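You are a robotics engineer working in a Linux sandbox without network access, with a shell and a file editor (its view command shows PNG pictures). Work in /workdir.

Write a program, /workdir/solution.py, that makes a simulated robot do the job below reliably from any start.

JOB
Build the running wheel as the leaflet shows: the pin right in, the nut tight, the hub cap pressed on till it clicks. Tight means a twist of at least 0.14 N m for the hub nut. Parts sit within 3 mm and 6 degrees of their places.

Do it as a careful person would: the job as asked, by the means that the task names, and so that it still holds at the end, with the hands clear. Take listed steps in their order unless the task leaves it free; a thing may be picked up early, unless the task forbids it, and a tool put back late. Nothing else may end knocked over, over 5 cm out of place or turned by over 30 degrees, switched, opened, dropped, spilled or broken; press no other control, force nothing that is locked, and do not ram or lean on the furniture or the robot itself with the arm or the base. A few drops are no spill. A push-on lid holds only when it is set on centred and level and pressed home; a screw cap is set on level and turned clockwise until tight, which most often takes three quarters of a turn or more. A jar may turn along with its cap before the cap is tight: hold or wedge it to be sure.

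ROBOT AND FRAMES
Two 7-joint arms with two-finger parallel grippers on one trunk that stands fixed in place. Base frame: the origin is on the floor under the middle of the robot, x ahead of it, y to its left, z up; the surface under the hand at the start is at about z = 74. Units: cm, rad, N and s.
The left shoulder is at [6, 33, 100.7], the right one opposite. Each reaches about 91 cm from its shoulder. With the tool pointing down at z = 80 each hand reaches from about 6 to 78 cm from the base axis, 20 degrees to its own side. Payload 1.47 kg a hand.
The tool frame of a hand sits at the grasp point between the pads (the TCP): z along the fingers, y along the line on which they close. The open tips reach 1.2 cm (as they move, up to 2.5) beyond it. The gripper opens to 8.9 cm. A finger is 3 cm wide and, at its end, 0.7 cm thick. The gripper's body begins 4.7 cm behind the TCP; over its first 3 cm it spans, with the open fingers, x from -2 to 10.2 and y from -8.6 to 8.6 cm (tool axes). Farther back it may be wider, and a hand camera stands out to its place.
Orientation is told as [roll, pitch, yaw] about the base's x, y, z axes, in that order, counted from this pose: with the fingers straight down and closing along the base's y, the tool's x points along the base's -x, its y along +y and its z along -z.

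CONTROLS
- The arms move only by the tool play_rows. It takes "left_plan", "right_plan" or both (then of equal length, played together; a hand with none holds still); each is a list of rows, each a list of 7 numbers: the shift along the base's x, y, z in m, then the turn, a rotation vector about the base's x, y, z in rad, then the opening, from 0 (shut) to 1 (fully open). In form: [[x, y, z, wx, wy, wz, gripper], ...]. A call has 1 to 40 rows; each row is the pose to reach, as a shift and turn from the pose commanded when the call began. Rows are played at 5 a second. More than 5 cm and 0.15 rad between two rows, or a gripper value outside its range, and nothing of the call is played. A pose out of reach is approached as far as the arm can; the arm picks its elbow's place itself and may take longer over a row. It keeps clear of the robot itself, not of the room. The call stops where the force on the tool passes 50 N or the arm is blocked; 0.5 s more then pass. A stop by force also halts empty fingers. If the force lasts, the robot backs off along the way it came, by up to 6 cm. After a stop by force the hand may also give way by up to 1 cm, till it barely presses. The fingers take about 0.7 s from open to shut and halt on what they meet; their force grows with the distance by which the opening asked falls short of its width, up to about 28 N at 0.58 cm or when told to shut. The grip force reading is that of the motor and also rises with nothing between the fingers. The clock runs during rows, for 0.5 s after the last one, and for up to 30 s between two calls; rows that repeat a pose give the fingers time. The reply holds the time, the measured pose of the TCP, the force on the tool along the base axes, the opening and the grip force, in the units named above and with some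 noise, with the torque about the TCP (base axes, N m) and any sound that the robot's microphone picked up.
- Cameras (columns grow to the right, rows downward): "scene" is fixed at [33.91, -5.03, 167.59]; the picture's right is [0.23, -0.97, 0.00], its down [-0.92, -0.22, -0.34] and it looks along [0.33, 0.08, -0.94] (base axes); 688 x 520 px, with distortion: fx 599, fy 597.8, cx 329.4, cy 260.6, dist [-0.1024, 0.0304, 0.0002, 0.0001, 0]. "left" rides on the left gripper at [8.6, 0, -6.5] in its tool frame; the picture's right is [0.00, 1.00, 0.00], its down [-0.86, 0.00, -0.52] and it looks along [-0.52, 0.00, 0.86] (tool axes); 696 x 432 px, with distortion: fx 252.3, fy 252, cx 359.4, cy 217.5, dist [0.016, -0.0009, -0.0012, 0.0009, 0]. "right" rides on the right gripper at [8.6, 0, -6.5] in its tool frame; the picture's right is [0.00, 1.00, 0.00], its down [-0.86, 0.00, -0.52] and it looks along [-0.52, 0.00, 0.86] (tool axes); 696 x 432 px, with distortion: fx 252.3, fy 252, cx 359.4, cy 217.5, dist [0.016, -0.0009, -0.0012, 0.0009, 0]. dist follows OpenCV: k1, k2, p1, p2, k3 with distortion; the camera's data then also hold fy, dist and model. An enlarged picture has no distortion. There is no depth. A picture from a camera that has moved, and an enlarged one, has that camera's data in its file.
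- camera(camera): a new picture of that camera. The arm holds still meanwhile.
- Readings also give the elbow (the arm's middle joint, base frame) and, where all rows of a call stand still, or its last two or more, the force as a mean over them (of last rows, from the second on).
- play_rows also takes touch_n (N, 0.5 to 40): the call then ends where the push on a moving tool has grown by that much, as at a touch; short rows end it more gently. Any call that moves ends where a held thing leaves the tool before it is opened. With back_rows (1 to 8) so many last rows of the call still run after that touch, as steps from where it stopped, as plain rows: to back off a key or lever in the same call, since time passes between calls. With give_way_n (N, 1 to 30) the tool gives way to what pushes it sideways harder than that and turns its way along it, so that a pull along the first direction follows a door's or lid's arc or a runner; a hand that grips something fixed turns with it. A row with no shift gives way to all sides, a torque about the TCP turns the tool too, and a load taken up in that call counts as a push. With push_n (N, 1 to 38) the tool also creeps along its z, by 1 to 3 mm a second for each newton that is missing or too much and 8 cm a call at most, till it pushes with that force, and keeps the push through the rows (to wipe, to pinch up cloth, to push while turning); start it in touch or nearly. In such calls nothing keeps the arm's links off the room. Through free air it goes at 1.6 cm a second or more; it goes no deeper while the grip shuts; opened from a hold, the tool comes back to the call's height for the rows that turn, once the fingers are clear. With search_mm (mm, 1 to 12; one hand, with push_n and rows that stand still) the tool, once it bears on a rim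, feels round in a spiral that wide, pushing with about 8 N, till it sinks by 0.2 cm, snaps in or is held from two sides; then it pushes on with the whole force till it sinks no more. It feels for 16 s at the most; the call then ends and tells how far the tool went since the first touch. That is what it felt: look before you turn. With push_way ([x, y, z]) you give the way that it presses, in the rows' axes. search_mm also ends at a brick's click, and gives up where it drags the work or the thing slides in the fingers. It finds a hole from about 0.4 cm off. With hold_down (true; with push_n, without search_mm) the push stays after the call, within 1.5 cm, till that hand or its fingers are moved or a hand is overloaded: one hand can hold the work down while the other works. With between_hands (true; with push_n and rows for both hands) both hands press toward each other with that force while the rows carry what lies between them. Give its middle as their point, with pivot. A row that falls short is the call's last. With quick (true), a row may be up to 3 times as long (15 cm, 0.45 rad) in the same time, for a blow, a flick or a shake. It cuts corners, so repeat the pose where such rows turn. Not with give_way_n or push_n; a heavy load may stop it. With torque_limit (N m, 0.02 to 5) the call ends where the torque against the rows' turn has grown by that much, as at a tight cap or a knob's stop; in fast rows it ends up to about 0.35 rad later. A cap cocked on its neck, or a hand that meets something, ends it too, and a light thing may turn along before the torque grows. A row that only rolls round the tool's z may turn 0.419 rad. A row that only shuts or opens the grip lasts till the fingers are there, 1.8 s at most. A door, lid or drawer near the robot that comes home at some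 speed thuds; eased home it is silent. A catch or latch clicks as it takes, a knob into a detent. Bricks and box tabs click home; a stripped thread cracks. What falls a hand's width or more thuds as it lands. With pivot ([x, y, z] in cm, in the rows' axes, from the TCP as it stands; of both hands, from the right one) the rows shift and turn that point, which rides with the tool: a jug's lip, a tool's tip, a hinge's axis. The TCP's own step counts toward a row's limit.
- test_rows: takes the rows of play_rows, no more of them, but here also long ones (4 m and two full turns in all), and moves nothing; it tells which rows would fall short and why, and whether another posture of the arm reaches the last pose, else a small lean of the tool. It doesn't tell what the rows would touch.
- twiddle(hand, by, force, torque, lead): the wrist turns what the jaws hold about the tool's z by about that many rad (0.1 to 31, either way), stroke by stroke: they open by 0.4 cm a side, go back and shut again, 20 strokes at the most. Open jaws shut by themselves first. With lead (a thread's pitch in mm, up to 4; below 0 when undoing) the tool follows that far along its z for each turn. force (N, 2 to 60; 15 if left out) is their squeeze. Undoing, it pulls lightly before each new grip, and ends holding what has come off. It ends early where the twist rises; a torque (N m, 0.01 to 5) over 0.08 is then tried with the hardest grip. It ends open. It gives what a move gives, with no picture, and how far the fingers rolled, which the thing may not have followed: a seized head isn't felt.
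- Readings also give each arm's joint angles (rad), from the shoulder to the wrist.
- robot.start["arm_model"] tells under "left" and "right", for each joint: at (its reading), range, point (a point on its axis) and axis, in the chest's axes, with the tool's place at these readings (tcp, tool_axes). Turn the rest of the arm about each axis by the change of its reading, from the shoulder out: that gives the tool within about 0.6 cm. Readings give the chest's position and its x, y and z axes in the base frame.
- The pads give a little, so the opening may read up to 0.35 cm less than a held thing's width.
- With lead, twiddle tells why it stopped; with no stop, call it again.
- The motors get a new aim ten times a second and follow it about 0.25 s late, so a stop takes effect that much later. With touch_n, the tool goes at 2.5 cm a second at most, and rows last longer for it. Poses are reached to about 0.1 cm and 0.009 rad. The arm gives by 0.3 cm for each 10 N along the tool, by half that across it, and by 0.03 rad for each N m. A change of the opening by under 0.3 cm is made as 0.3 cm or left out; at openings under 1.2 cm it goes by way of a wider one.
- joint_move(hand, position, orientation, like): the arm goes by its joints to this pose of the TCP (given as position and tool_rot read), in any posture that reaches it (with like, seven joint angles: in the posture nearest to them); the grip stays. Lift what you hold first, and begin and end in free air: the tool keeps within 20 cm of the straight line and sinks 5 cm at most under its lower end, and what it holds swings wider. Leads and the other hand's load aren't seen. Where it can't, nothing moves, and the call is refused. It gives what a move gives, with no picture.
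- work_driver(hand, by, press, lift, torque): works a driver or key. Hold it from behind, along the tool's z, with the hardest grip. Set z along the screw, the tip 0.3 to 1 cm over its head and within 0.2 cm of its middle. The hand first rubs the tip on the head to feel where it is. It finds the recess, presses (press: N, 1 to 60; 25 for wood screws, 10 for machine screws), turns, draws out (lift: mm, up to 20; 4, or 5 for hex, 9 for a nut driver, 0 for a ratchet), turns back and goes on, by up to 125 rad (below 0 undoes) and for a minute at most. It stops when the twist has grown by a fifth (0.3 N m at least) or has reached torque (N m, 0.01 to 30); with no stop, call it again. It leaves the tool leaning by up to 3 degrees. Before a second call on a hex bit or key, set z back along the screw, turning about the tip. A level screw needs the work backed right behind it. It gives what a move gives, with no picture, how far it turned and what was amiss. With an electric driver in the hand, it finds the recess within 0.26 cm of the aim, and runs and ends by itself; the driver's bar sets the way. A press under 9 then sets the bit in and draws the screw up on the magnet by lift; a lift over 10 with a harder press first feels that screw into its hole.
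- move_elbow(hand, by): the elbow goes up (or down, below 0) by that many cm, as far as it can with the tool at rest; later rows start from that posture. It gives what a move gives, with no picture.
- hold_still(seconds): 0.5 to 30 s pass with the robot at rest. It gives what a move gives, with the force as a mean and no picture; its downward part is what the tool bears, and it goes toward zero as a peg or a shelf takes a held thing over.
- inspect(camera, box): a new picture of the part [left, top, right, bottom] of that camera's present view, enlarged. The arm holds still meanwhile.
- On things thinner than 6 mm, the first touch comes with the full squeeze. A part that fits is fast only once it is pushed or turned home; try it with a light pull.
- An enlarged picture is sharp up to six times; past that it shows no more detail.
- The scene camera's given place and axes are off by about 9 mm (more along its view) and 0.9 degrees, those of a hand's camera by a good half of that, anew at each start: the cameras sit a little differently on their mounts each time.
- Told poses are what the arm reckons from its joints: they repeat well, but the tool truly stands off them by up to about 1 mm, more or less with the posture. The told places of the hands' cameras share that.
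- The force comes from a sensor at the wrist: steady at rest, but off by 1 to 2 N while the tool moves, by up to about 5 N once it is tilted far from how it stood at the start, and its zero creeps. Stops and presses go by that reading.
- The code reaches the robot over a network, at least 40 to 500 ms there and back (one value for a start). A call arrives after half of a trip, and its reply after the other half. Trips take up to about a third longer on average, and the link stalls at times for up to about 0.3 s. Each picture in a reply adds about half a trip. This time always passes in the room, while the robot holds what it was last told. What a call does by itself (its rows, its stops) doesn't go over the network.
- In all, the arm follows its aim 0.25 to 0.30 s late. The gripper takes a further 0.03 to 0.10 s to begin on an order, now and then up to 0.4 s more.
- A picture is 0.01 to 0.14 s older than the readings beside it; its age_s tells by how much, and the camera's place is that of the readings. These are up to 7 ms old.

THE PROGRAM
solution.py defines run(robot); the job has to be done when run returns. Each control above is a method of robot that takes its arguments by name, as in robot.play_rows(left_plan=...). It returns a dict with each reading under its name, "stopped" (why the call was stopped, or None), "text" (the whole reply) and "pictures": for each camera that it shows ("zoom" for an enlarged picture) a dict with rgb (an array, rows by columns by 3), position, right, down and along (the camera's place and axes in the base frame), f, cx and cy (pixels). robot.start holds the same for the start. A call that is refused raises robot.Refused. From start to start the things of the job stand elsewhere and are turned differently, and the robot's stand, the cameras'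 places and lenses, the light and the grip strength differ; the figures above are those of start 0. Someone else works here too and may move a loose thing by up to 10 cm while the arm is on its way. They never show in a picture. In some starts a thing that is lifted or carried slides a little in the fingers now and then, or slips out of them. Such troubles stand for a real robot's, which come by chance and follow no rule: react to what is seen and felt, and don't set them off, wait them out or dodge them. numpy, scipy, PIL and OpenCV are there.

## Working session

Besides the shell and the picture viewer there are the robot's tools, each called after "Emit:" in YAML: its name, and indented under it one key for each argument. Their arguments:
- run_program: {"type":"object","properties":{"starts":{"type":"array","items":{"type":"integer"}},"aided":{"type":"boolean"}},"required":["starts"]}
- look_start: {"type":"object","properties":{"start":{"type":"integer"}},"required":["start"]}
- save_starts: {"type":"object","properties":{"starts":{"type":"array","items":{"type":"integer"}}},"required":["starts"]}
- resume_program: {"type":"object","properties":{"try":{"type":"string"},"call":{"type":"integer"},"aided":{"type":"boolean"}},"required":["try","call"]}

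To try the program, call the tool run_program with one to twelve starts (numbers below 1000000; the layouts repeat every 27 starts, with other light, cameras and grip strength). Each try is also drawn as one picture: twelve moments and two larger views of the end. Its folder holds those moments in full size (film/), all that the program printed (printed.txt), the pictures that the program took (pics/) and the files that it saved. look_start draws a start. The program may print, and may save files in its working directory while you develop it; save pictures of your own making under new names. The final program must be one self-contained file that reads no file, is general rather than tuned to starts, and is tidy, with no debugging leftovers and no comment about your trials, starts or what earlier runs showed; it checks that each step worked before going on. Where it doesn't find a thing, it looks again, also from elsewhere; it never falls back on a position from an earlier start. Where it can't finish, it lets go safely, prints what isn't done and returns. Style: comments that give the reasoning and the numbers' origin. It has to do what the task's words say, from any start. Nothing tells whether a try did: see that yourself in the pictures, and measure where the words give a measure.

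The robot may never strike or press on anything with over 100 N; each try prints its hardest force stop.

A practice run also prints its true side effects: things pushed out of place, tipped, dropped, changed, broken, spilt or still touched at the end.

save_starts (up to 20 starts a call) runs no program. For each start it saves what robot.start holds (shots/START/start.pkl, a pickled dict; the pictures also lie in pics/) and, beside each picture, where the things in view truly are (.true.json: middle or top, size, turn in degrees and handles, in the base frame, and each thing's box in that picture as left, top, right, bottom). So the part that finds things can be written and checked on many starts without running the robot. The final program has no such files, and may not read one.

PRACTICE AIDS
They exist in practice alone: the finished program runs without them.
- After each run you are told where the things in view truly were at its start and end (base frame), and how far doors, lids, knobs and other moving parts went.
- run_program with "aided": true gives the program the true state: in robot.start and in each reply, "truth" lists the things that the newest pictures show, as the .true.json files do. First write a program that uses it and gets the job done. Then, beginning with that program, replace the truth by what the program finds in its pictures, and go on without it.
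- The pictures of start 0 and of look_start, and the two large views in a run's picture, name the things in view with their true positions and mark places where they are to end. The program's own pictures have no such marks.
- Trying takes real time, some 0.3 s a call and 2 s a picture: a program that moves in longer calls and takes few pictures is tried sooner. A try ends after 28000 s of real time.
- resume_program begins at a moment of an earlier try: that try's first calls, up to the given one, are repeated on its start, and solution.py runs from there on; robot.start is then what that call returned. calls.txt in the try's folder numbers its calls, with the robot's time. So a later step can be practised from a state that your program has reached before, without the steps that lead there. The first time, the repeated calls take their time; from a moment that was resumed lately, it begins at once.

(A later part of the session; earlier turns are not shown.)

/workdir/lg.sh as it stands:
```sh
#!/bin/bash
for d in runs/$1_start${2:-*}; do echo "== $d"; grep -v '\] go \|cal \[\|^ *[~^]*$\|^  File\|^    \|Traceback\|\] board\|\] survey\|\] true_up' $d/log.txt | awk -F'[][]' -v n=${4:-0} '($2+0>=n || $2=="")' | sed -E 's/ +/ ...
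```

```bash
cd /workdir; ./lg.sh 044 5422 200 285 | head -24; ./lg.sh 044 5412 200 375 | head -24;  ./lg.sh 044 5419 200 436 | head -14; ./lg.sh 044 8106 200 1 | grep -A12 s_bearing | head -60
```

```text
== runs/044_start5422
[286] load bearing [-0.07 -0.02 2.07] moved [0.01 0. 0. ] turned [-0.01 -0.69 -0. ] share 0.91 op 2.16 n 1
[286] tip [0.04 0. 0.05] 0.78 [64.4 9.35 88.32]
[288] SAVED s_bearing5
[289] FORCED MISS bearing 0.13 -0.21
[290] advance -5.50 4 short 1.61 [ 0.4 -0.5 -0.9]
[291] wring 15 -0.01 0.31 goal 1.10 [-12.2 0.2 0. ] 2.16 [73.02 9.44 90.92] None
[292] T washer [71.0, 9.5, 88.5] -91.0 88 ; bearing [64.6, 10.0, 88.1] -90.0 103
[293] wring 15 0.31 4.69 goal 1.10 [-11.4 -3.5 -1.2] 2.11 [73.01 9.51 90.89] None
[294] T washer [71.0, 9.6, 88.6] -91.0 88 ; bearing [68.6, 9.7, 87.9] -75.0 178
[294] remedy 4.69 [-11.4 -3.5 -1.2]
[296] load bearing [-0.08 0.02 1.97] moved [-0.01 0.04 -0.1 ] turned [-0.18 0.8 -0.01] share 0.69 op 2.11 n 15
[302] advance -5.80 3 short 1.34 [ 1.1 -0.5 -1. ]
[306] advance -2.30 5 short -0.01 [ 1.2 -0.2 -0.8]
[306] home bearing -0.71 [72.72 9.33 90.81]
[307] T washer [70.7, 9.4, 88.5] -91.0 89 ; spacer [69.9, 9.3, 88.5] -90.0 89
[310] SEAT bearing 0.43 absent drum 0.09
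[311] TROUBLE the bearing has fallen
[317] examine bearing [64.68 8.97 76.87] tilt 0.1 yaw -0.0 share 0.01 err [-3.52 0.27 0.67] (180 yaw -79.0)
[318] refused 1.53
[318] refused 1.52
[319] refused 1.52
[320] refused 0.77
[322] refused 0.77
== runs/044_start5412
[375] load bearing [-0.08 0.02 1.98] moved [ 0.01 0. -0.01] turned [ 0.02 -0.06 -0. ] share 0.83 op 2.16 n 1
[375] tip [0.09 0.01 0.04] 0.85 [61.04 14.23 88.39]
[377] SAVED s_bearing5
[378] FORCED MISS bearing -0.22 0.67
[379] advance -5.50 4 short 1.62 [-0.9 0.2 0. ]
[380] wring 15 -0.02 3.81 goal 1.10 [-0.4 0.2 1. ] 2.11 [69.15 14.45 90.88] None
[381] T washer [67.2, 14.4, 88.5] -89.0 90 ; bearing [63.9, 14.1, 89.3] -105.0 7
[381] remedy 3.81 [-0.4 0.2 1. ]
[383] load bearing [0.14 0.02 1.98] moved [ 0.22 -0. -0. ] turned [ 0. -3.56 0.04] share 0.59 op 2.11 n 15
[389] advance -5.80 3 short 1.38 [-0.8 -0.4 0.6]
[393] advance -2.30 5 short 0.01 [-0.9 0.3 0.7]
[393] home bearing -0.69 [69.14 14.46 90.87]
[394] T washer [67.2, 14.4, 88.5] -89.0 90 ; spacer [66.4, 14.4, 88.5] 91.0 90
[397] SEAT bearing 0.49 absent drum 0.17
[398] TROUBLE the bearing has fallen
[409] examine bearing [61.07 13.67 75.64] tilt 93.9 yaw 89.0 share 0.40 err [-2.73 0.57 -0.56] (0 yaw -76.0)
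[418] examine bearing [63.65 13.12 76.16] tilt 0.1 yaw -0.0 share 0.91 err [-0.15 0.02 -0.04] (0 yaw -76.0)
[418] grip bearing z [ 0.76 -0.28 -0.59] y [-0.34 -0.94 0. ] depth 0.27 gap 0.70
[422] above bearing [63.66 13.12 76.25] tilt 0.0 yaw 0.0 share 0.89 err [-0.14 0.02 0.05] (0 yaw -76.0)
[431] load bearing [-1.26 0.01 2.61] moved [-0.02 0.01 0.17] turned [-0.04 1.35 -0.06] share 0.87 op 2.16 n 3
[432] refused 2.39
[432] refused 2.11
[433] refused 2.11
== runs/044_start5419
[436] load bearing [0.1 0. 1.99] moved [ 0. 0. -0.] turned [ 0.07 -0.1 0. ] share 0.88 op 2.15 n 1
[436] tip [ 0.06 -0.01 -0.01] 0.78 [61.32 9.38 88.4 ]
[439] SAVED s_bearing7
[440] FORCED MISS bearing -0.01 -0.70
[441] advance -5.50 4 short 1.67 [-4.2 -1.9 1.7]
[442] wring 15 -0.07 2.82 goal 1.10 [-17.6 -0.9 -0.5] 2.11 [69.96 9.56 90.98] None
[443] T washer [67.9, 9.5, 88.5] -90.0 88 ; bearing [66.2, 9.6, 88.6] -90.0 92 ; bearing [64.0, 9.8, 87.3] -80.0 132 ; drum [63.3, 9.5, 88.5] 91.0 92
[443] remedy 2.82 [-17.6 -0.9 -0.5]
[445] load bearing [ 0.29 -0. 1.96] moved [ 0.19 -0.01 -0.03] turned [-0.12 3.06 -0.02] share 0.49 op 2.11 n 15
[452] advance -5.80 3 short 1.31 [-3.8 -2.1 1.7]
[457] advance -3.60 5 short 0.54 [-4.9 -1.8 1.7]
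[457] home bearing -0.16 [69.54 9.4 90.94]
[458] T washer [67.5, 9.4, 88.5] -90.0 90 ; spacer [66.7, 9.4, 88.5] -90.0 91 ; bearing [65.8, 9.4, 88.5] -89.0 91 ; drum [62.8, 9.4, 88.3] 92.0 92
[304] SAVED s_bearing5
[305] advance -5.50 4 short 1.48 [-0.4 0.3 -0.8]
[306] wring 15 0.12 1.14 goal 1.10 [-12.4 -2.7 3.8] 2.12 [71.96 14.37 90.91] None
[307] T washer [69.9, 14.4, 88.5] -91.0 89 ; bearing [64.4, 14.5, 88.6] -89.0 91
[307] remedy 1.14 [-12.4 -2.7 3.8]
[309] load bearing [-0.01 0.01 1.92] moved [ 0.01 0.01 -0.03] turned [ 0.06 0.02 -0.11] share 0.90 op 2.12 n 1
[310] wring 17 1.10 2.10 goal 3.40 [-16.1 -4.2 3.8] 2.12 [72.14 14.47 90.93] None
[311] T washer [70.1, 14.5, 88.5] -91.0 89 ; bearing [65.4, 14.6, 88.6] -90.0 90
[312] wring 17 2.10 3.14 goal 3.40 [-15.3 -2.4 1.9] 2.12 [72.18 14.51 90.92] None
[313] T washer [70.2, 14.5, 88.5] -91.0 89 ; bearing [66.4, 14.6, 88.6] -90.0 90
[314] wring 17 3.14 4.26 goal 3.40 [-15.4 -2.2 1.7] 2.12 [72.19 14.56 90.91] None
[315] T washer [70.2, 14.6, 88.5] -91.0 89 ; bearing [67.3, 14.6, 88.5] -89.0 91
[321] advance -5.80 3 short 1.29 [-0.8 0.4 -0.6]
--
[497] SAVED s_bearing7
[498] advance -5.50 4 short 1.45 [-1.4 0.8 -0.8]
[499] wring 15 0.15 1.10 goal 1.10 [-14. -3.1 3.7] 2.12 [72.25 14.47 90.94] None
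[500] T washer [70.1, 14.5, 88.5] -92.0 89 ; bearing [64.6, 14.6, 88.6] -90.0 90 ; bearing [68.4, 14.5, 88.5] -92.0 89 ; drum [65.2, 14.6, 88.3] -81.0 94
[501] wring 15 1.10 1.99 goal 1.10 [-13.4 -2.1 3.3] 2.12 [72.29 14.47 90.96] None
[502] T washer [70.2, 14.5, 88.5] -92.0 89 ; bearing [65.5, 14.7, 88.5] -90.0 90 ; bearing [68.5, 14.5, 88.5] -92.0 89 ; drum [65.3, 14.7, 88.3] -81.0 95
[502] remedy 1.99 [-13.4 -2.1 3.3]
[504] load bearing [0. 0. 1.68] moved [-0.02 0.01 -0.03] turned [ 0.03 1.41 -0.06] share 0.85 op 2.12 n 1
[505] wring 17 1.95 2.56 goal 2.10 [-17.5 -3.4 4.2] 2.12 [72.42 14.57 90.93] None
[506] T washer [70.3, 14.6, 88.5] -92.0 89 ; bearing [66.2, 14.7, 88.5] -90.0 90 ; bearing [68.6, 14.6, 88.5] -93.0 88 ; drum [65.7, 14.7, 88.6] -106.0 88
[512] advance -5.80 3 short 1.30 [-0.8 0.6 -0.6]
[516] advance -3.60 5 short 1.84 [-1.3 0.5 -0.9]
[516] home bearing 1.14 [72.05 14.39 90.92]
```

```bash
cd /workdir; grep -h 'remedy' runs/044_start*/log.txt runs/039_start*/log.txt | head -0; for d in runs/044_start* runs/039_start*; do grep -n 'search\|felt\|spiral\|first touch' $d/moves.txt | sed -E 's/ z\[[^]]*\] y\[[^]]*\]//; s/q\[[^]]*\] el\[[^]]*\]//; s/ +/ /g' | cut -c1-330 | sed "s/^/${d: -4} /"; done | head -50
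```

```text
5401 210:[262] 424.9 r p[64.89 9.26 88.52] op 2.48 F[-0.36 1.75 -2.29] T[-0.01 -0.15 -0.16] Lp[69.35 9.22 91. ] LF[1.9 0.5 5.8]the right tool went since the first touch: [3.64, 0.16, -0.16] | stopped in row 2 (right hand): it sank and bears again, or is held from two sides; the commanded pose is now the measured one
5401 248:[309] 502.7 r p[64.35 9.33 88.49] op 1.58 F[-1.9 0.23 -0.24] T[ 0.01 -0.15 -0.15] Lp[69.37 9.25 90.99] LF[2.5 0.6 5.5]the right tool went since the first touch: [6.06, -0.15, -0.1] | stopped in row 2 (right hand): it sank and bears again, or is held from two sides; the commanded pose is now the measured one
5401 288:[360] 605.2 r p[59.42 9.16 88.72] op 2.12 F[-5.65 1.1 -0.57] T[-0.02 -0.25 -0.05] Lp[69.43 9.23 90.97] LF[ 4.5 -0.7 5.6]the right tool went since the first touch: [0.03, -0.7, 0.1]
5401 451:[565] 965.2 r p[59.37 9.25 88.32] op 2.12 F[-5.05 0.27 -1.27] T[ 0.02 -0.29 -0.17] Lp[69.3 9.27 90.97] LF[ 6.4 -0.3 5.7]the right tool went since the first touch: [0.04, -0.65, 0.05]
5401 517:[650] 1121.4 r p[61.63 9.41 88.47] op 2.48 F[-4.41 1.54 -0.29] T[ 0.04 -0.15 -0.26] Lp[69.33 9.29 90.92] LF[6.4 0.5 5.3]the right tool went since the first touch: [0.21, 0.24, 0.08]
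5404 164:[203] 308.7 r p[65.06 4.31 88.64] op 2.49 F[-3.74 0.04 -0.16] T[ 0.02 -0.13 -0.03] Lp[69.5 4.44 90.95] LF[ 1.9 -0.1 6.4]the right tool went since the first touch: [6.23, 0.16, 0.29] | stopped in row 2 (right hand): it sank and bears again, or is held from two sides; the commanded pose is now the measured one
5404 203:[251] 396.4 r p[64.78 4.39 88.6 ] op 1.52 F[-6.41 1.21 0.43] T[-0.01 -0.09 -0.01] Lp[69.64 4.55 90.97] LF[6.7 0.2 5.5]the right tool went since the first touch: [0.32, 0.22, 0.12]
5404 248:[309] 503.9 r p[59.77 4.15 88.44] op 2.11 F[-8.41 0.26 -0.11] T[ 0.01 -0.26 0.03] Lp[69.53 4.45 90.89] LF[ 4.1 -1.2 6.2]the right tool went since the first touch: [0.07, -0.73, 0.21]
5404 354:[438] 698.3 r p[63.05 4.23 88.36] op 3.41 F[-2.57 0.23 -0.88] T[-0.01 -0.12 -0.05] Lp[69.65 4.4 90.96] LF[ 1.5 -0.1 6.7]the right tool went since the first touch: [4.02, 0.03, 0.09] | stopped in row 2 (right hand): it sank and bears again, or is held from two sides; the commanded pose is now the measured one
5404 398:[493] 796.6 r p[60.32 4.13 88.72] op 2.11 F[-8.22 0.57 -0.17] T[ 0.05 -0.29 -0.1 ] Lp[69.72 4.44 90.98] LF[1.9 0.5 5.8]the right tool went since the first touch: [-0.13, -0.17, 0.34]
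5404 457:[570] 914.0 r p[62. 4.04 88.4 ] op 2.49 F[-4.92 0.13 0.25] T[ 0. -0.14 -0.04] Lp[69.71 4.4 90.79] LF[1.7 0.3 5.9]the right tool went since the first touch: [2.77, -0.21, 0.1] | stopped in row 2 (right hand): it sank and bears again, or is held from two sides; the commanded pose is now the measured one
5404 525:[652] 1036.3 r p[60.4 3.97 88.32] op 2.88 F[-5.38 -0.31 -0.72] T[ 0.01 -0.13 -0.06] Lp[69.83 4.39 91.04] LF[1.5 0.7 6.7]the right tool went since the first touch: [1.56, 0.19, 0.15] | stopped in row 2 (right hand): it sank and bears again, or is held from two sides; the commanded pose is now the measured one
5404 585:[725] 1287.1 r p[59.33 3.95 88.52] op 1.76 F[-6.16 -0.33 -0.75] T[ 0.01 -0.12 -0.05] Lp[69.86 4.37 90.97] LF[ 2. -0.1 5.4]the right tool went since the first touch: [0.83, 0.24, 0.14] | stopped in row 2 (right hand): it sank and bears again, or is held from two sides; the commanded pose is now the measured one
5407 142:[177] 259.2 r p[66.46 4.28 88.52] op 2.48 F[-3.24 0.02 0.43] T[ 0.01 0.03 -0.04] Lp[70.86 4.33 90.91] LF[ 2.5 -0.4 7. ]the right tool went since the first touch: [6.24, -0.04, -0.39] | stopped in row 2 (right hand): it sank and bears again, or is held from two sides; the commanded pose is now the measured one
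5407 203:[251] 375.2 r p[65.94 4.21 88.51] op 1.56 F[-4.28 0.34 0.77] T[ 0.01 0.07 -0.03] Lp[70.84 4.29 90.91] LF[ 2.9 -0.2 6.6]the right tool went since the first touch: [6.06, -0.16, -0.55] | stopped in row 2 (right hand): it sank and bears again, or is held from two sides; the commanded pose is now the measured one
5410 171:[212] 331.3 r p[59.39 9.67 87.96] op 2.44 F[-5.72 1.34 2.14] T[ 0.05 0.15 -0.24] Lp[69.32 9.17 90.87] LF[ 5.5 -0.3 5.8]the right tool went since the first touch: [0.15, -0.08, -0.05]
5410 183:[227] 357.2 r p[64.83 9.43 88.6 ] op 2.44 F[-2.32 1.04 1.71] T[ 0.08 0.19 -0.26] Lp[69.33 9.21 90.87] LF[2.5 0.8 5.4]the right tool went since the first touch: [5.55, -0.07, 0.24] | stopped in row 2 (right hand): it sank and bears again, or is held from two sides; the commanded pose is now the measured one
5410 272:[334] 528.4 r p[64.52 9.76 87.39] op 1.52 F[-2.63 0.85 1.83] T[ 0.07 0.22 -0.28] Lp[69.51 9.22 90.97] LF[1.5 0.8 6.1]the right tool went since the first touch: [5.97, 0.05, -0.57] | stopped in row 2 (right hand): it sank and bears again, or is held from two sides; the commanded pose is now the measured one
5412 224:[275] 463.0 r p[59.25 13.84 87.31] op 2.47 F[-7.84 -0.2 -0.06] T[-0.01 -0.01 0.02] Lp[69.35 14.49 90.92] LF[ 4.9 -0.5 6.2]the right tool went since the first touch: [0.51, -0.66, -0.39]
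5412 270:[332] 563.8 r p[64.5 14.34 88.53] op 1.56 F[-4.99 0.2 0.81] T[-0.01 0.02 -0.01] Lp[69.31 14.45 90.92] LF[ 1.1 -0.2 7.1]the right tool went since the first touch: [6.08, -0.15, -0.63] | stopped in row 2 (right hand): it sank and bears again, or is held from two sides; the commanded pose is now the measured one
5412 513:[629] 1092.9 r p[63.25 13.95 88.72] op 3.41 F[-6.99 0.7 -3.3 ] T[0.01 0.11 0.16] Lp[69.91 14.15 90.99] LF[ 7.1 -4.7 5.4]the right tool went since the first touch: [0.49, -0.45, 0.16]
5412 609:[748] 1295.1 r p[59.52 14.37 88.22] op 2.47 F[-7.89 -0.13 0.29] T[-0.01 0. -0.01] Lp[69.97 14.54 90.84] LF[ 6.9 -1.3 5.7]the right tool went since the first touch: [0.26, -0.19, 0.52]
5412 662:[813] 1409.5 r p[60.48 14.36 88.37] op 2.83 F[-7.17 0.24 0.86] T[ 0.01 0.04 -0.03] Lp[69.86 14.51 90.82] LF[ 2.5 -0.9 6.8]the right tool went since the first touch: [1.71, -0.42, -0.48] | stopped in row 2 (right hand): it sank and bears again, or is held from two sides; the commanded pose is now the measured one
5412 719:[883] 1695.0 r p[59.49 14.46 88.41] op 1.75 F[-7.45 0.18 1.34] T[-0.02 0.06 -0.05] Lp[69.92 14.53 90.75] LF[ 3.4 -0.5 6.2]the right tool went since the first touch: [0.91, 0.07, -0.6] | stopped in row 2 (right hand): it sank and bears again, or is held from two sides; the commanded pose is now the measured one
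5419 147:[182] 272.3 r p[65.08 9.39 88.5 ] op 2.44 F[-8.56 -1.43 1.98] T[-0.01 0.28 0.26] Lp[69.45 9.35 90.93] LF[3.6 0.6 6.3]the right tool went since the first touch: [5.24, -0.16, -0.53] | stopped in row 2 (right hand): it sank and bears again, or is held from two sides; the commanded pose is now the measured one
5419 186:[230] 350.4 r p[64.45 9.44 88.38] op 1.55 F[-8.13 -1.56 2.22] T[0. 0.24 0.26] Lp[69.45 9.38 90.88] LF[3.5 0. 6. ]the right tool went since the first touch: [6.04, -0.12, -0.73] | stopped in row 2 (right hand): it sank and bears again, or is held from two sides; the commanded pose is now the measured one
5419 315:[389] 598.6 r p[63.08 9.45 88.44] op 3.37 F[-6.79 -1.56 1.24] T[0.01 0.29 0.27] Lp[69.64 9.41 90.96] LF[ 3. -0.1 7. ]the right tool went since the first touch: [4.1, 0.0, 0.2] | stopped in row 2 (right hand): it sank and bears again, or is held from two sides; the commanded pose is now the measured one
5422 162:[201] 369.9 r p[68.3 9.35 88.27] op 2.48 F[-2.2 -0.65 -0.67] T[-0.02 -0.11 0.03] Lp[72.71 9.29 90.88] LF[1.9 0. 6. ]the right tool went since the first touch: [6.2, -0.01, 0.41] | stopped in row 2 (right hand): it sank and bears again, or is held from two sides; the commanded pose is now the measured one
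5422 199:[247] 458.9 r p[67.73 9.35 88.54] op 1.60 F[-2.4 0. -0.42] T[-0.01 -0.09 0.03] Lp[72.72 9.31 90.86] LF[1.9 0.3 5.4]the right tool went since the first touch: [6.06, -0.2, 0.38] | stopped in row 2 (right hand): it sank and bears again, or is held from two sides; the commanded pose is now the measured one
5422 459:[572] 1136.3 r p[65.23 9.3 88.46] op 3.40 F[-5.42 -0.75 -1.82] T[ 0.04 -0.1 0.08] Lp[72.75 9.16 90.93] LF[2.9 1.1 6.5]the right tool went since the first touch: [3.53, -0.13, 0.45] | stopped in row 2 (right hand): it sank and bears again, or is held from two sides; the commanded pose is now the measured one
5423 190:[238] 338.8 r p[67.26 14.16 88.42] op 2.47 F[-2.52 1.96 1.58] T[ 0.01 0.2 -0.34] Lp[71.83 14.09 90.92] LF[2. 0.6 6. ]the right tool went since the first touch: [6.16, 0.22, -0.65] | stopped in row 2 (right hand): it sank and bears again, or is held from two sides; the commanded pose is now the measured one
5423 273:[343] 503.4 r p[66.85 14.11 88.43] op 1.51 F[-2.55 2.69 1.69] T[ 0.02 0.27 -0.33] Lp[71.76 14.07 90.88] LF[ 2.1 -0.5 5.7]the right tool went since the first touch: [5.8, 0.17, -0.59] | stopped in row 2 (right hand): it sank and bears again, or is held from two sides; the commanded pose is now the measured one
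5423 507:[634] 929.8 r p[65.42 14.18 88.47] op 3.36 F[-1.54 2.23 -0.33] T[ 0.03 0.18 -0.31] Lp[72.09 14.12 91. ] LF[1.4 0.3 6.8]the right tool went since the first touch: [4.19, -0.23, 0.42] | stopped in row 2 (right hand): it sank and bears again, or is held from two sides; the commanded pose is now the measured one
5425 178:[221] 304.0 r p[68.25 9.3 88.41] op 2.48 F[-6.55 0.48 0.78] T[-0.01 0.07 -0.12] Lp[72.77 9.27 90.9 ] LF[2. 0.1 6.1]the right tool went since the first touch: [6.16, 0.14, 0.47] | stopped in row 2 (right hand): it sank and bears again, or is held from two sides; the commanded pose is now the measured one
5425 215:[267] 372.6 r p[67.84 9.32 88.57] op 1.61 F[-5.78 0.45 0.33] T[-0.01 0. -0.09] Lp[72.75 9.31 90.9 ] LF[1.8 0. 6.9]the right tool went since the first touch: [6.07, -0.01, 0.4] | stopped in row 2 (right hand): it sank and bears again, or is held from two sides; the commanded pose is now the measured one
5425 255:[320] 464.6 r p[63.81 9.5 89.8 ] op 2.11 F[-9.02 -0.7 -0.79] T[ 0.02 0.08 -0.03] Lp[72.89 9.46 91.01] LF[ 7.2 -0.2 6.3]the right tool went since the first touch: [-0.04, -0.19, 1.13]
5425 454:[556] 828.3 r p[64.19 9.42 88.54] op 3.35 F[-7.63 -0.68 -2.9 ] T[ 0.02 0.04 -0.1 ] Lp[70.9 9.37 90.98] LF[ 6.7 -0.1 6.3]the right tool went since the first touch: [0.52, 0.01, 0.07]
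8107 136:[171] 287.4 r p[66.44 4.17 88.69] op 2.48 F[-5.64 -0.51 -0.11] T[0.07 0.02 0.18] Lp[70.98 4.31 91.06] LF[ 6.9 -2.3 5.9]the right tool went since the first touch: [0.16, -0.16, 0.19]
8107 337:[419] 716.6 r p[64.58 4.59 88.63] op 3.35 F[-5. -0.22 -1.56] T[-0.03 0.01 0.12] Lp[71.27 4.61 90.93] LF[ 5.6 -0.1 5.8]the right tool went since the first touch: [0.54, -0.04, 0.3]
8126 142:[177] 268.5 r p[68.32 9.24 88.3 ] op 2.47 F[-1.68 -0.52 1.64] T[-0.03 0.22 0.03] Lp[72.77 9.21 90.91] LF[1.5 0.3 7. ]the right tool went since the first touch: [6.02, -0.03, 0.07] | stopped in row 2 (right hand): it sank and bears again, or is held from two sides; the commanded pose is now the measured one
8126 200:[248] 393.1 r p[67.89 9.12 88.7 ] op 1.56 F[-5.86 -1.31 1. ] T[-0.01 0.36 0.03] Lp[72.88 9.14 90.98] LF[ 6.7 -1.8 6.4]the right tool went since the first touch: [0.15, -0.24, 0.14]
8126 547:[676] 1069.6 r p[65.67 9.59 88.91] op 2.47 F[-7.27 -1.18 2.12] T[-0.03 0.35 -0.07] Lp[73.26 9.54 90.97] LF[9.1 1. 5.7]the right tool went since the first touch: [0.28, 0.02, 0.44]
2712 158:[197] 298.1 r p[65.12 14.37 88.62] op 2.48 F[-3.57 -0.58 0.56] T[0. 0.12 0.06] Lp[69.53 14.43 90.95] LF[ 3.7 -1.4 6.3]the right tool went since the first touch: [0.09, -0.13, -0.01]
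2720 200:[246] 410.9 r p[65.86 4.23 88.58] op 1.53 F[-6.83 -0.07 0.6 ] T[ 0. -0.08 0.08] Lp[70.83 4.21 90.94] LF[ 6.3 -1.8 6. ]the right tool went since the first touch: [0.17, -0.08, 0.12]
2723 240:[293] 494.5 r p[67.54 14.09 88.63] op 2.59 F[-2.1 -0.04 0.81] T[ 0.04 -0.04 -0.01] Lp[72.01 14.24 90.9 ] LF[ 3.1 -0.3 5.8]the right tool went since the first touch: [6.39, -0.04, 0.08] | stopped in row 2 (right hand): it sank and bears again, or is held from two sides; the commanded pose is now the measured one
5405 558:[695] 993.7 r p[62.1 9.56 88.51] op 2.48 F[-1.93 0.25 1.22] T[ 0. 0.05 -0.16] Lp[69.85 9.38 90.84] LF[1.4 0.2 6.7]the right tool went since the first touch: [2.76, -0.11, 0.11] | stopped in row 2 (right hand): it sank and bears again, or is held from two sides; the commanded pose is now the measured one
5418 207:[255] 385.8 r p[64.77 14.41 88.72] op 1.60 F[-6.92 -1.14 0.37] T[0.01 0.3 0.11] Lp[69.56 14.42 90.96] LF[7.8 0.7 6. ]the right tool went since the first touch: [0.22, -0.02, 0.13]
```

```bash
cd /workdir; f() { awk -F'[][]' -v a=$2 -v b=$3 '$2>=a && $2<=b' runs/044_start$1/moves.txt | sed -E 's/ z\[[^]]*\] y\[[^]]*\]//; s/q\[[^]]*\] el\[[^]]*\]//; s/ +/ /g' | cut -c1-200; echo; }; f 8107 169 178; f 8126 674 683; f 8126 246 254; f 5404 249 256; sed -n '171,176p' runs/044_start8107/calls.txt | cut -c1-250
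```

```text
[169] 263.2 r p[59.74 4.32 88.5 ] op 2.48 F[ 0.2 -1. -0.3] T[ 0. -0.03 0.2 ] Lp[70.79 4.31 90.97] LF[0.6 0.8 5.9]
[170] 264.8 r p[60.32 4.31 88.52] op 2.48 F[ 0.3 -1. -0.3] T[ 0. -0.04 0.19] Lp[70.79 4.31 90.97] LF[0.6 0.7 6.3]stopped in row 5 (right hand): the force on the tool changed by as much as was asked; t
[171] 287.4 r p[66.44 4.17 88.69] op 2.48 F[-5.64 -0.51 -0.11] T[0.07 0.02 0.18] Lp[70.98 4.31 91.06] LF[ 6.9 -2.3 5.9]the right tool went since the first touch: [0.16, -0.16, 0.19]
[172] 288.5 r p[66.44 4.16 88.69] op 2.48 F[-6.24 1.96 -8.03] T[0.05 0.05 0.21] Lp[70.98 4.3 91.06] LF[ 7. -2.4 6. ]
[174] 289.9 r p[66.34 4.06 88.75] op 2.48 F[-2.6 2.3 -8.3] T[0.03 0.08 0.24] Lp[70.86 4.19 91.09] LF[ 3.8 -2.6 6.9]
[175] 291.4 r p[66.46 3.9 89.22] op 3.40 F[-4.53 -0.21 -3.61] T[-0.03 0.03 0.33] Lp[70.88 4.26 91.06] LF[ 4.5 -2.1 5.8]
[176] 293.7 r p[59.46 3.81 89.75] op 3.40 F[ 0.5 -1.1 -0.3] T[ 0. -0.01 0.22] Lp[70.72 4.23 91. ] LF[-0.4 -0.8 6.1]
[177] 295.2 r p[59.43 3.79 89.79] op 0.00 F[ 0.25 -0.99 -0.34] T[ 0.01 -0.04 0.22] Lp[70.71 4.23 91. ] LF[-0.3 -0.9 6.1]
[178] 296.4 r p[59.04 4.27 88.37] op 0.00 F[ 0. -1.4 -0.5] T[ 0. -0.05 0.26] Lp[70.71 4.23 90.99] LF[-0.5 -0.5 6.4]

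[674] 1048.9 r p[62.16 9.42 88.36] op 2.47 F[-0.2 -0.3 1.3] T[-0.02 0.23 0.03] Lp[73. 9.35 90.89] LF[1.3 0.7 5.7]
[675] 1050.5 r p[62.73 9.45 88.44] op 2.47 F[-0.1 -0.5 1.7] T[-0.02 0.26 0. ] Lp[73. 9.35 90.89] LF[1.2 1. 5.7]stopped in row 5 (right hand): the force on the tool changed by as much as was asked; the
[676] 1069.6 r p[65.67 9.59 88.91] op 2.47 F[-7.27 -1.18 2.12] T[-0.03 0.35 -0.07] Lp[73.26 9.54 90.97] LF[9.1 1. 5.7]the right tool went since the first touch: [0.28, 0.02, 0.44]
[677] 1070.8 r p[65.68 9.6 88.89] op 2.47 F[-9.28 -2.53 -4.56] T[-0.01 0.35 -0.06] Lp[73.26 9.55 90.95] LF[9.5 1.1 5.6]
[679] 1072.4 r p[65.52 9.5 88.89] op 2.47 F[-2.8 0. -8.4] T[-0.01 0.47 0.05] Lp[73.15 9.47 90.93] LF[5.3 0.5 6.7]
[680] 1073.7 r p[65.85 9.41 89.72] op 3.41 F[-1.05 -0.06 -0.82] T[-0.01 0.25 0.04] Lp[72.92 9.37 90.88] LF[-1.4 1.8 7. ]
[681] 1075.4 r p[61.23 9.4 89.75] op 3.41 F[-0.1 -0.1 1.8] T[-0.01 0.28 0. ] Lp[72.9 9.34 90.88] LF[-1.2 1.5 5.6]
[682] 1076.8 r p[61.26 9.43 89.75] op 0.00 F[-0.23 0.01 1.86] T[-0.01 0.31 -0.03] Lp[72.9 9.33 90.87] LF[-1.3 1.6 5.9]
[683] 1077.9 r p[61.27 9.38 88.28] op 0.00 F[-0.1 -0.1 1.6] T[-0.01 0.26 0. ] Lp[72.9 9.32 90.87] LF[-1.2 1.3 5.8]

[246] 369.8 r p[61.1 9.24 88.51] op 1.56 F[ 0.4 -0.1 1.1] T[-0.01 0.18 0.01] Lp[72.66 9.18 90.91] LF[ 0.5 -0.2 6.8]
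[247] 371.4 r p[61.7 9.21 88.45] op 1.56 F[-0.1 0.2 1.3] T[-0.02 0.21 -0.03] Lp[72.67 9.18 90.91] LF[0.2 0.1 6.4]stopped in row 5 (right hand): the force on the tool changed by as much as was asked; t
[248] 393.1 r p[67.89 9.12 88.7 ] op 1.56 F[-5.86 -1.31 1. ] T[-0.01 0.36 0.03] Lp[72.88 9.14 90.98] LF[ 6.7 -1.8 6.4]the right tool went since the first touch: [0.15, -0.24, 0.14]
[249] 394.2 r p[67.89 9.11 88.7 ] op 1.56 F[-6.56 2.51 -7.04] T[-0.01 0.36 0.04] Lp[72.88 9.13 90.98] LF[ 6.8 -1.8 6.6]
[251] 395.4 r p[67.77 8.94 88.72] op 1.56 F[-2.5 2.5 -7.4] T[-0.01 0.39 0.1 ] Lp[72.79 8.99 91.02] LF[ 3.4 -2.7 7.6]
[252] 396.6 r p[68.07 8.76 89.73] op 2.47 F[-4.31 0.09 -0.05] T[0. 0.25 0.07] Lp[72.78 9.1 90.93] LF[ 3.6 -1.2 5.3]
[253] 398.9 r p[61.2 8.44 89.65] op 2.47 F[ 0. -0.3 1.6] T[0. 0.25 0.04] Lp[72.63 9.03 90.88] LF[ 0. -1.2 5.8]heard: thud
[254] 400.2 r p[61.2 8.43 89.66] op 0.00 F[ 0.04 -0.36 1.48] T[0. 0.21 0.04] Lp[72.63 9.04 90.88] LF[ 0.1 -1.1 5.8]

[249] 371.8 r p[57.92 4. 88.41] op 1.56 F[ 0. 0.1 -0.6] T[ 0. -0.1 -0.04] Lp[69.33 4.4 90.92] LF[-0.5 -0.4 6.1]
[250] 374.3 r p[59.49 4.12 88.51] op 1.56 F[0.5 1.3 0.4] T[-0.01 -0.14 0.02] Lp[69.31 4.38 90.92] LF[-0.8 -0.5 5.8]stopped in row 10 (right hand): the force on the tool changed by as much as was asked
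[251] 396.4 r p[64.78 4.39 88.6 ] op 1.52 F[-6.41 1.21 0.43] T[-0.01 -0.09 -0.01] Lp[69.64 4.55 90.97] LF[6.7 0.2 5.5]the right tool went since the first touch: [0.32, 0.22, 0.12]
[252] 397.5 r p[64.79 4.4 88.6 ] op 1.52 F[-8.96 -2.87 -1.55] T[-0.01 -0.1 -0.02] Lp[69.65 4.56 90.97] LF[6.8 0.1 5.4]
[254] 398.9 r p[64.67 4.41 88.58] op 1.52 F[-0.8 -1.6 -7.7] T[-0.01 -0.01 -0.08] Lp[69.54 4.52 90.96] LF[3. 0.9 6.4]
[255] 400.2 r p[64.68 4.8 89.41] op 2.44 F[-3.04 -0.18 -1.52] T[-0.01 -0.11 -0.06] Lp[69.46 4.48 90.93] LF[2.7 0. 6.2]
[256] 402.4 r p[57.7 4.6 89.17] op 2.44 F[ 0. 0. -0.7] T[ 0. -0.11 -0.03] Lp[69.4 4.45 90.92] LF[1. 0.2 6.4]

171 287.4 s play_rows
172 288.5 s hold_still
173 288.7 s inspect
174 289.9 s play_rows
175 291.4 s play_rows
176 293.7 s play_rows
```

```bash
cd /workdir; for d in runs/044_start* runs/039_start* runs/038_start*; do grep -A7 'SAVED s_nut' $d/log.txt 2>/dev/null| grep -v '^--' | awk -v d=${d: -4} '/SAVED/{printf "\n%s nut ",d} /FORCED MISS/{printf "MISS "} /advance/{printf "adv %.2f ", $3+7.1-$6} /remedy/{printf "rem %s ",$3} /\] back/{printf "back %s ",$3}';  grep -A6 'SAVED s_cap' $d/log.txt 2>/dev/null| grep -v '^--' | awk -v d=${d: -4} '/SAVED/{printf " | cap "} /FORCED MISS/{printf "MISS "} /advance/{printf "adv %.2f ", $3+7.1-$6} /remedy/{printf "rem %s ",$3} /\] cap/{printf "F%s %s ",$3,$4}'; done; echo; for d in runs/044_start* runs/039_start*; do grep -h '\] load ' $d/log.txt | awk '{for(i=1;i<=NF;i++) if($i=="op") print $3,$(i+1)}'; done | sort | awk '{if(!($1 in lo)||$2<lo[$1])lo[$1]=$2; if($2>hi[$1])hi[$1]=$2; a[$1]=a[$1]" "$2} END{for(k in lo){n=split(a[k],v," "); print k,n,v[1],v[2],v[3],v[4],v[int(n/2)],v[n-2],v[n-1],v[n]}}'
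```

```text
5401 nut MISS adv 0.83 adv 1.06 back 1.94  | cap MISS adv 0.61 F12 0.73 F18 0.77 
5404 nut MISS adv -0.04 rem 1.52 adv 1.53 back 2.09  | cap MISS adv 0.13 rem 0.92 F12 0.95 
5412 nut MISS adv 0.01 rem 1.59 adv 1.61 back 2.15  | cap MISS adv 0.07 rem 0.84 F12 0.92 
8106 nut adv 0.92 adv 1.61 back 2.25  | cap adv 0.81 F12 0.84 F18 0.92  | cap 
8107 nut adv 0.91 adv 1.48 back 2.11  | cap adv 0.80 F12 0.83 F18 0.88 F24 1.14 
8126 nut adv 1.05 adv 1.54 back 2.09  | cap adv 0.79 F12 0.83 F18 0.95  | cap 
2719 nut adv 1.05 adv 1.59 back 2.29  | cap adv 0.86 F12 0.90 F18 1.03  | cap 
2720 nut adv 0.87 adv 1.84 back 2.32  | cap adv 0.89 F12 0.97 F18 1.07  | cap 
2723 nut adv 0.96 adv 1.61 back 2.21  | cap adv 0.75 F12 0.80 F18 0.82 F24 1.03 
5400 nut adv 0.96 adv 1.54 back 2.17  | cap adv 0.82 F12 0.85 F18 0.88 F24 1.06 
5405 nut adv 1.01 adv 1.50 back 2.12  | cap adv 0.81 F12 0.85 F18 0.86 F24 1.04 
5414 nut adv 0.97 adv 1.62 back 2.25  | cap adv 0.93 F12 0.91 F18 1.07  | cap 
2701 nut adv 0.92 adv 1.50 back 1.96  | cap adv 0.81 F12 0.85 F18 0.95  | cap 
2710 nut adv 0.91 adv 1.58 back 2.13  | cap adv 0.85 F12 0.91 F18 0.98 F24 1.20 
2717 nut adv 0.89 adv 1.60 back 2.27  | cap adv 0.79 F12 0.86 F18 0.89 F24 1.09 
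2719 nut adv 0.89 adv 2.03 back 2.52 
2719 nut adv 0.89 adv 1.06 back 2.11 
2719 nut adv -0.19 rem 2.40 adv 2.39 back 2.35 
2720 nut adv 0.90 adv 1.62 back 2.22 
2721 nut adv 0.97 adv 1.52 back 2.17  | cap adv 0.82 F12 0.85 F18 0.85 F24 0.96 
spacer 81 1.51 1.51 1.51 1.51 1.56 1.61 1.61 1.61
drum 72 3.31 3.31 3.31 3.31 3.36 3.41 3.41 3.41
cap 34 1.48 1.48 1.70 1.73 1.77 1.81 1.81 1.81
washer 102 2.43 2.44 2.44 2.44 2.48 2.59 2.59 2.59
nut 30 2.79 2.79 2.81 2.83 2.88 2.92 2.92 2.92
upright 53 3.58 3.58 3.58 3.58 3.60 3.60 3.61 3.61
pin 61 0.59 0.59 0.59 0.59 1.56 1.61 1.61 1.61
bearing 126 2.08 2.09 2.09 2.09 2.16 2.20 2.21 2.21
```

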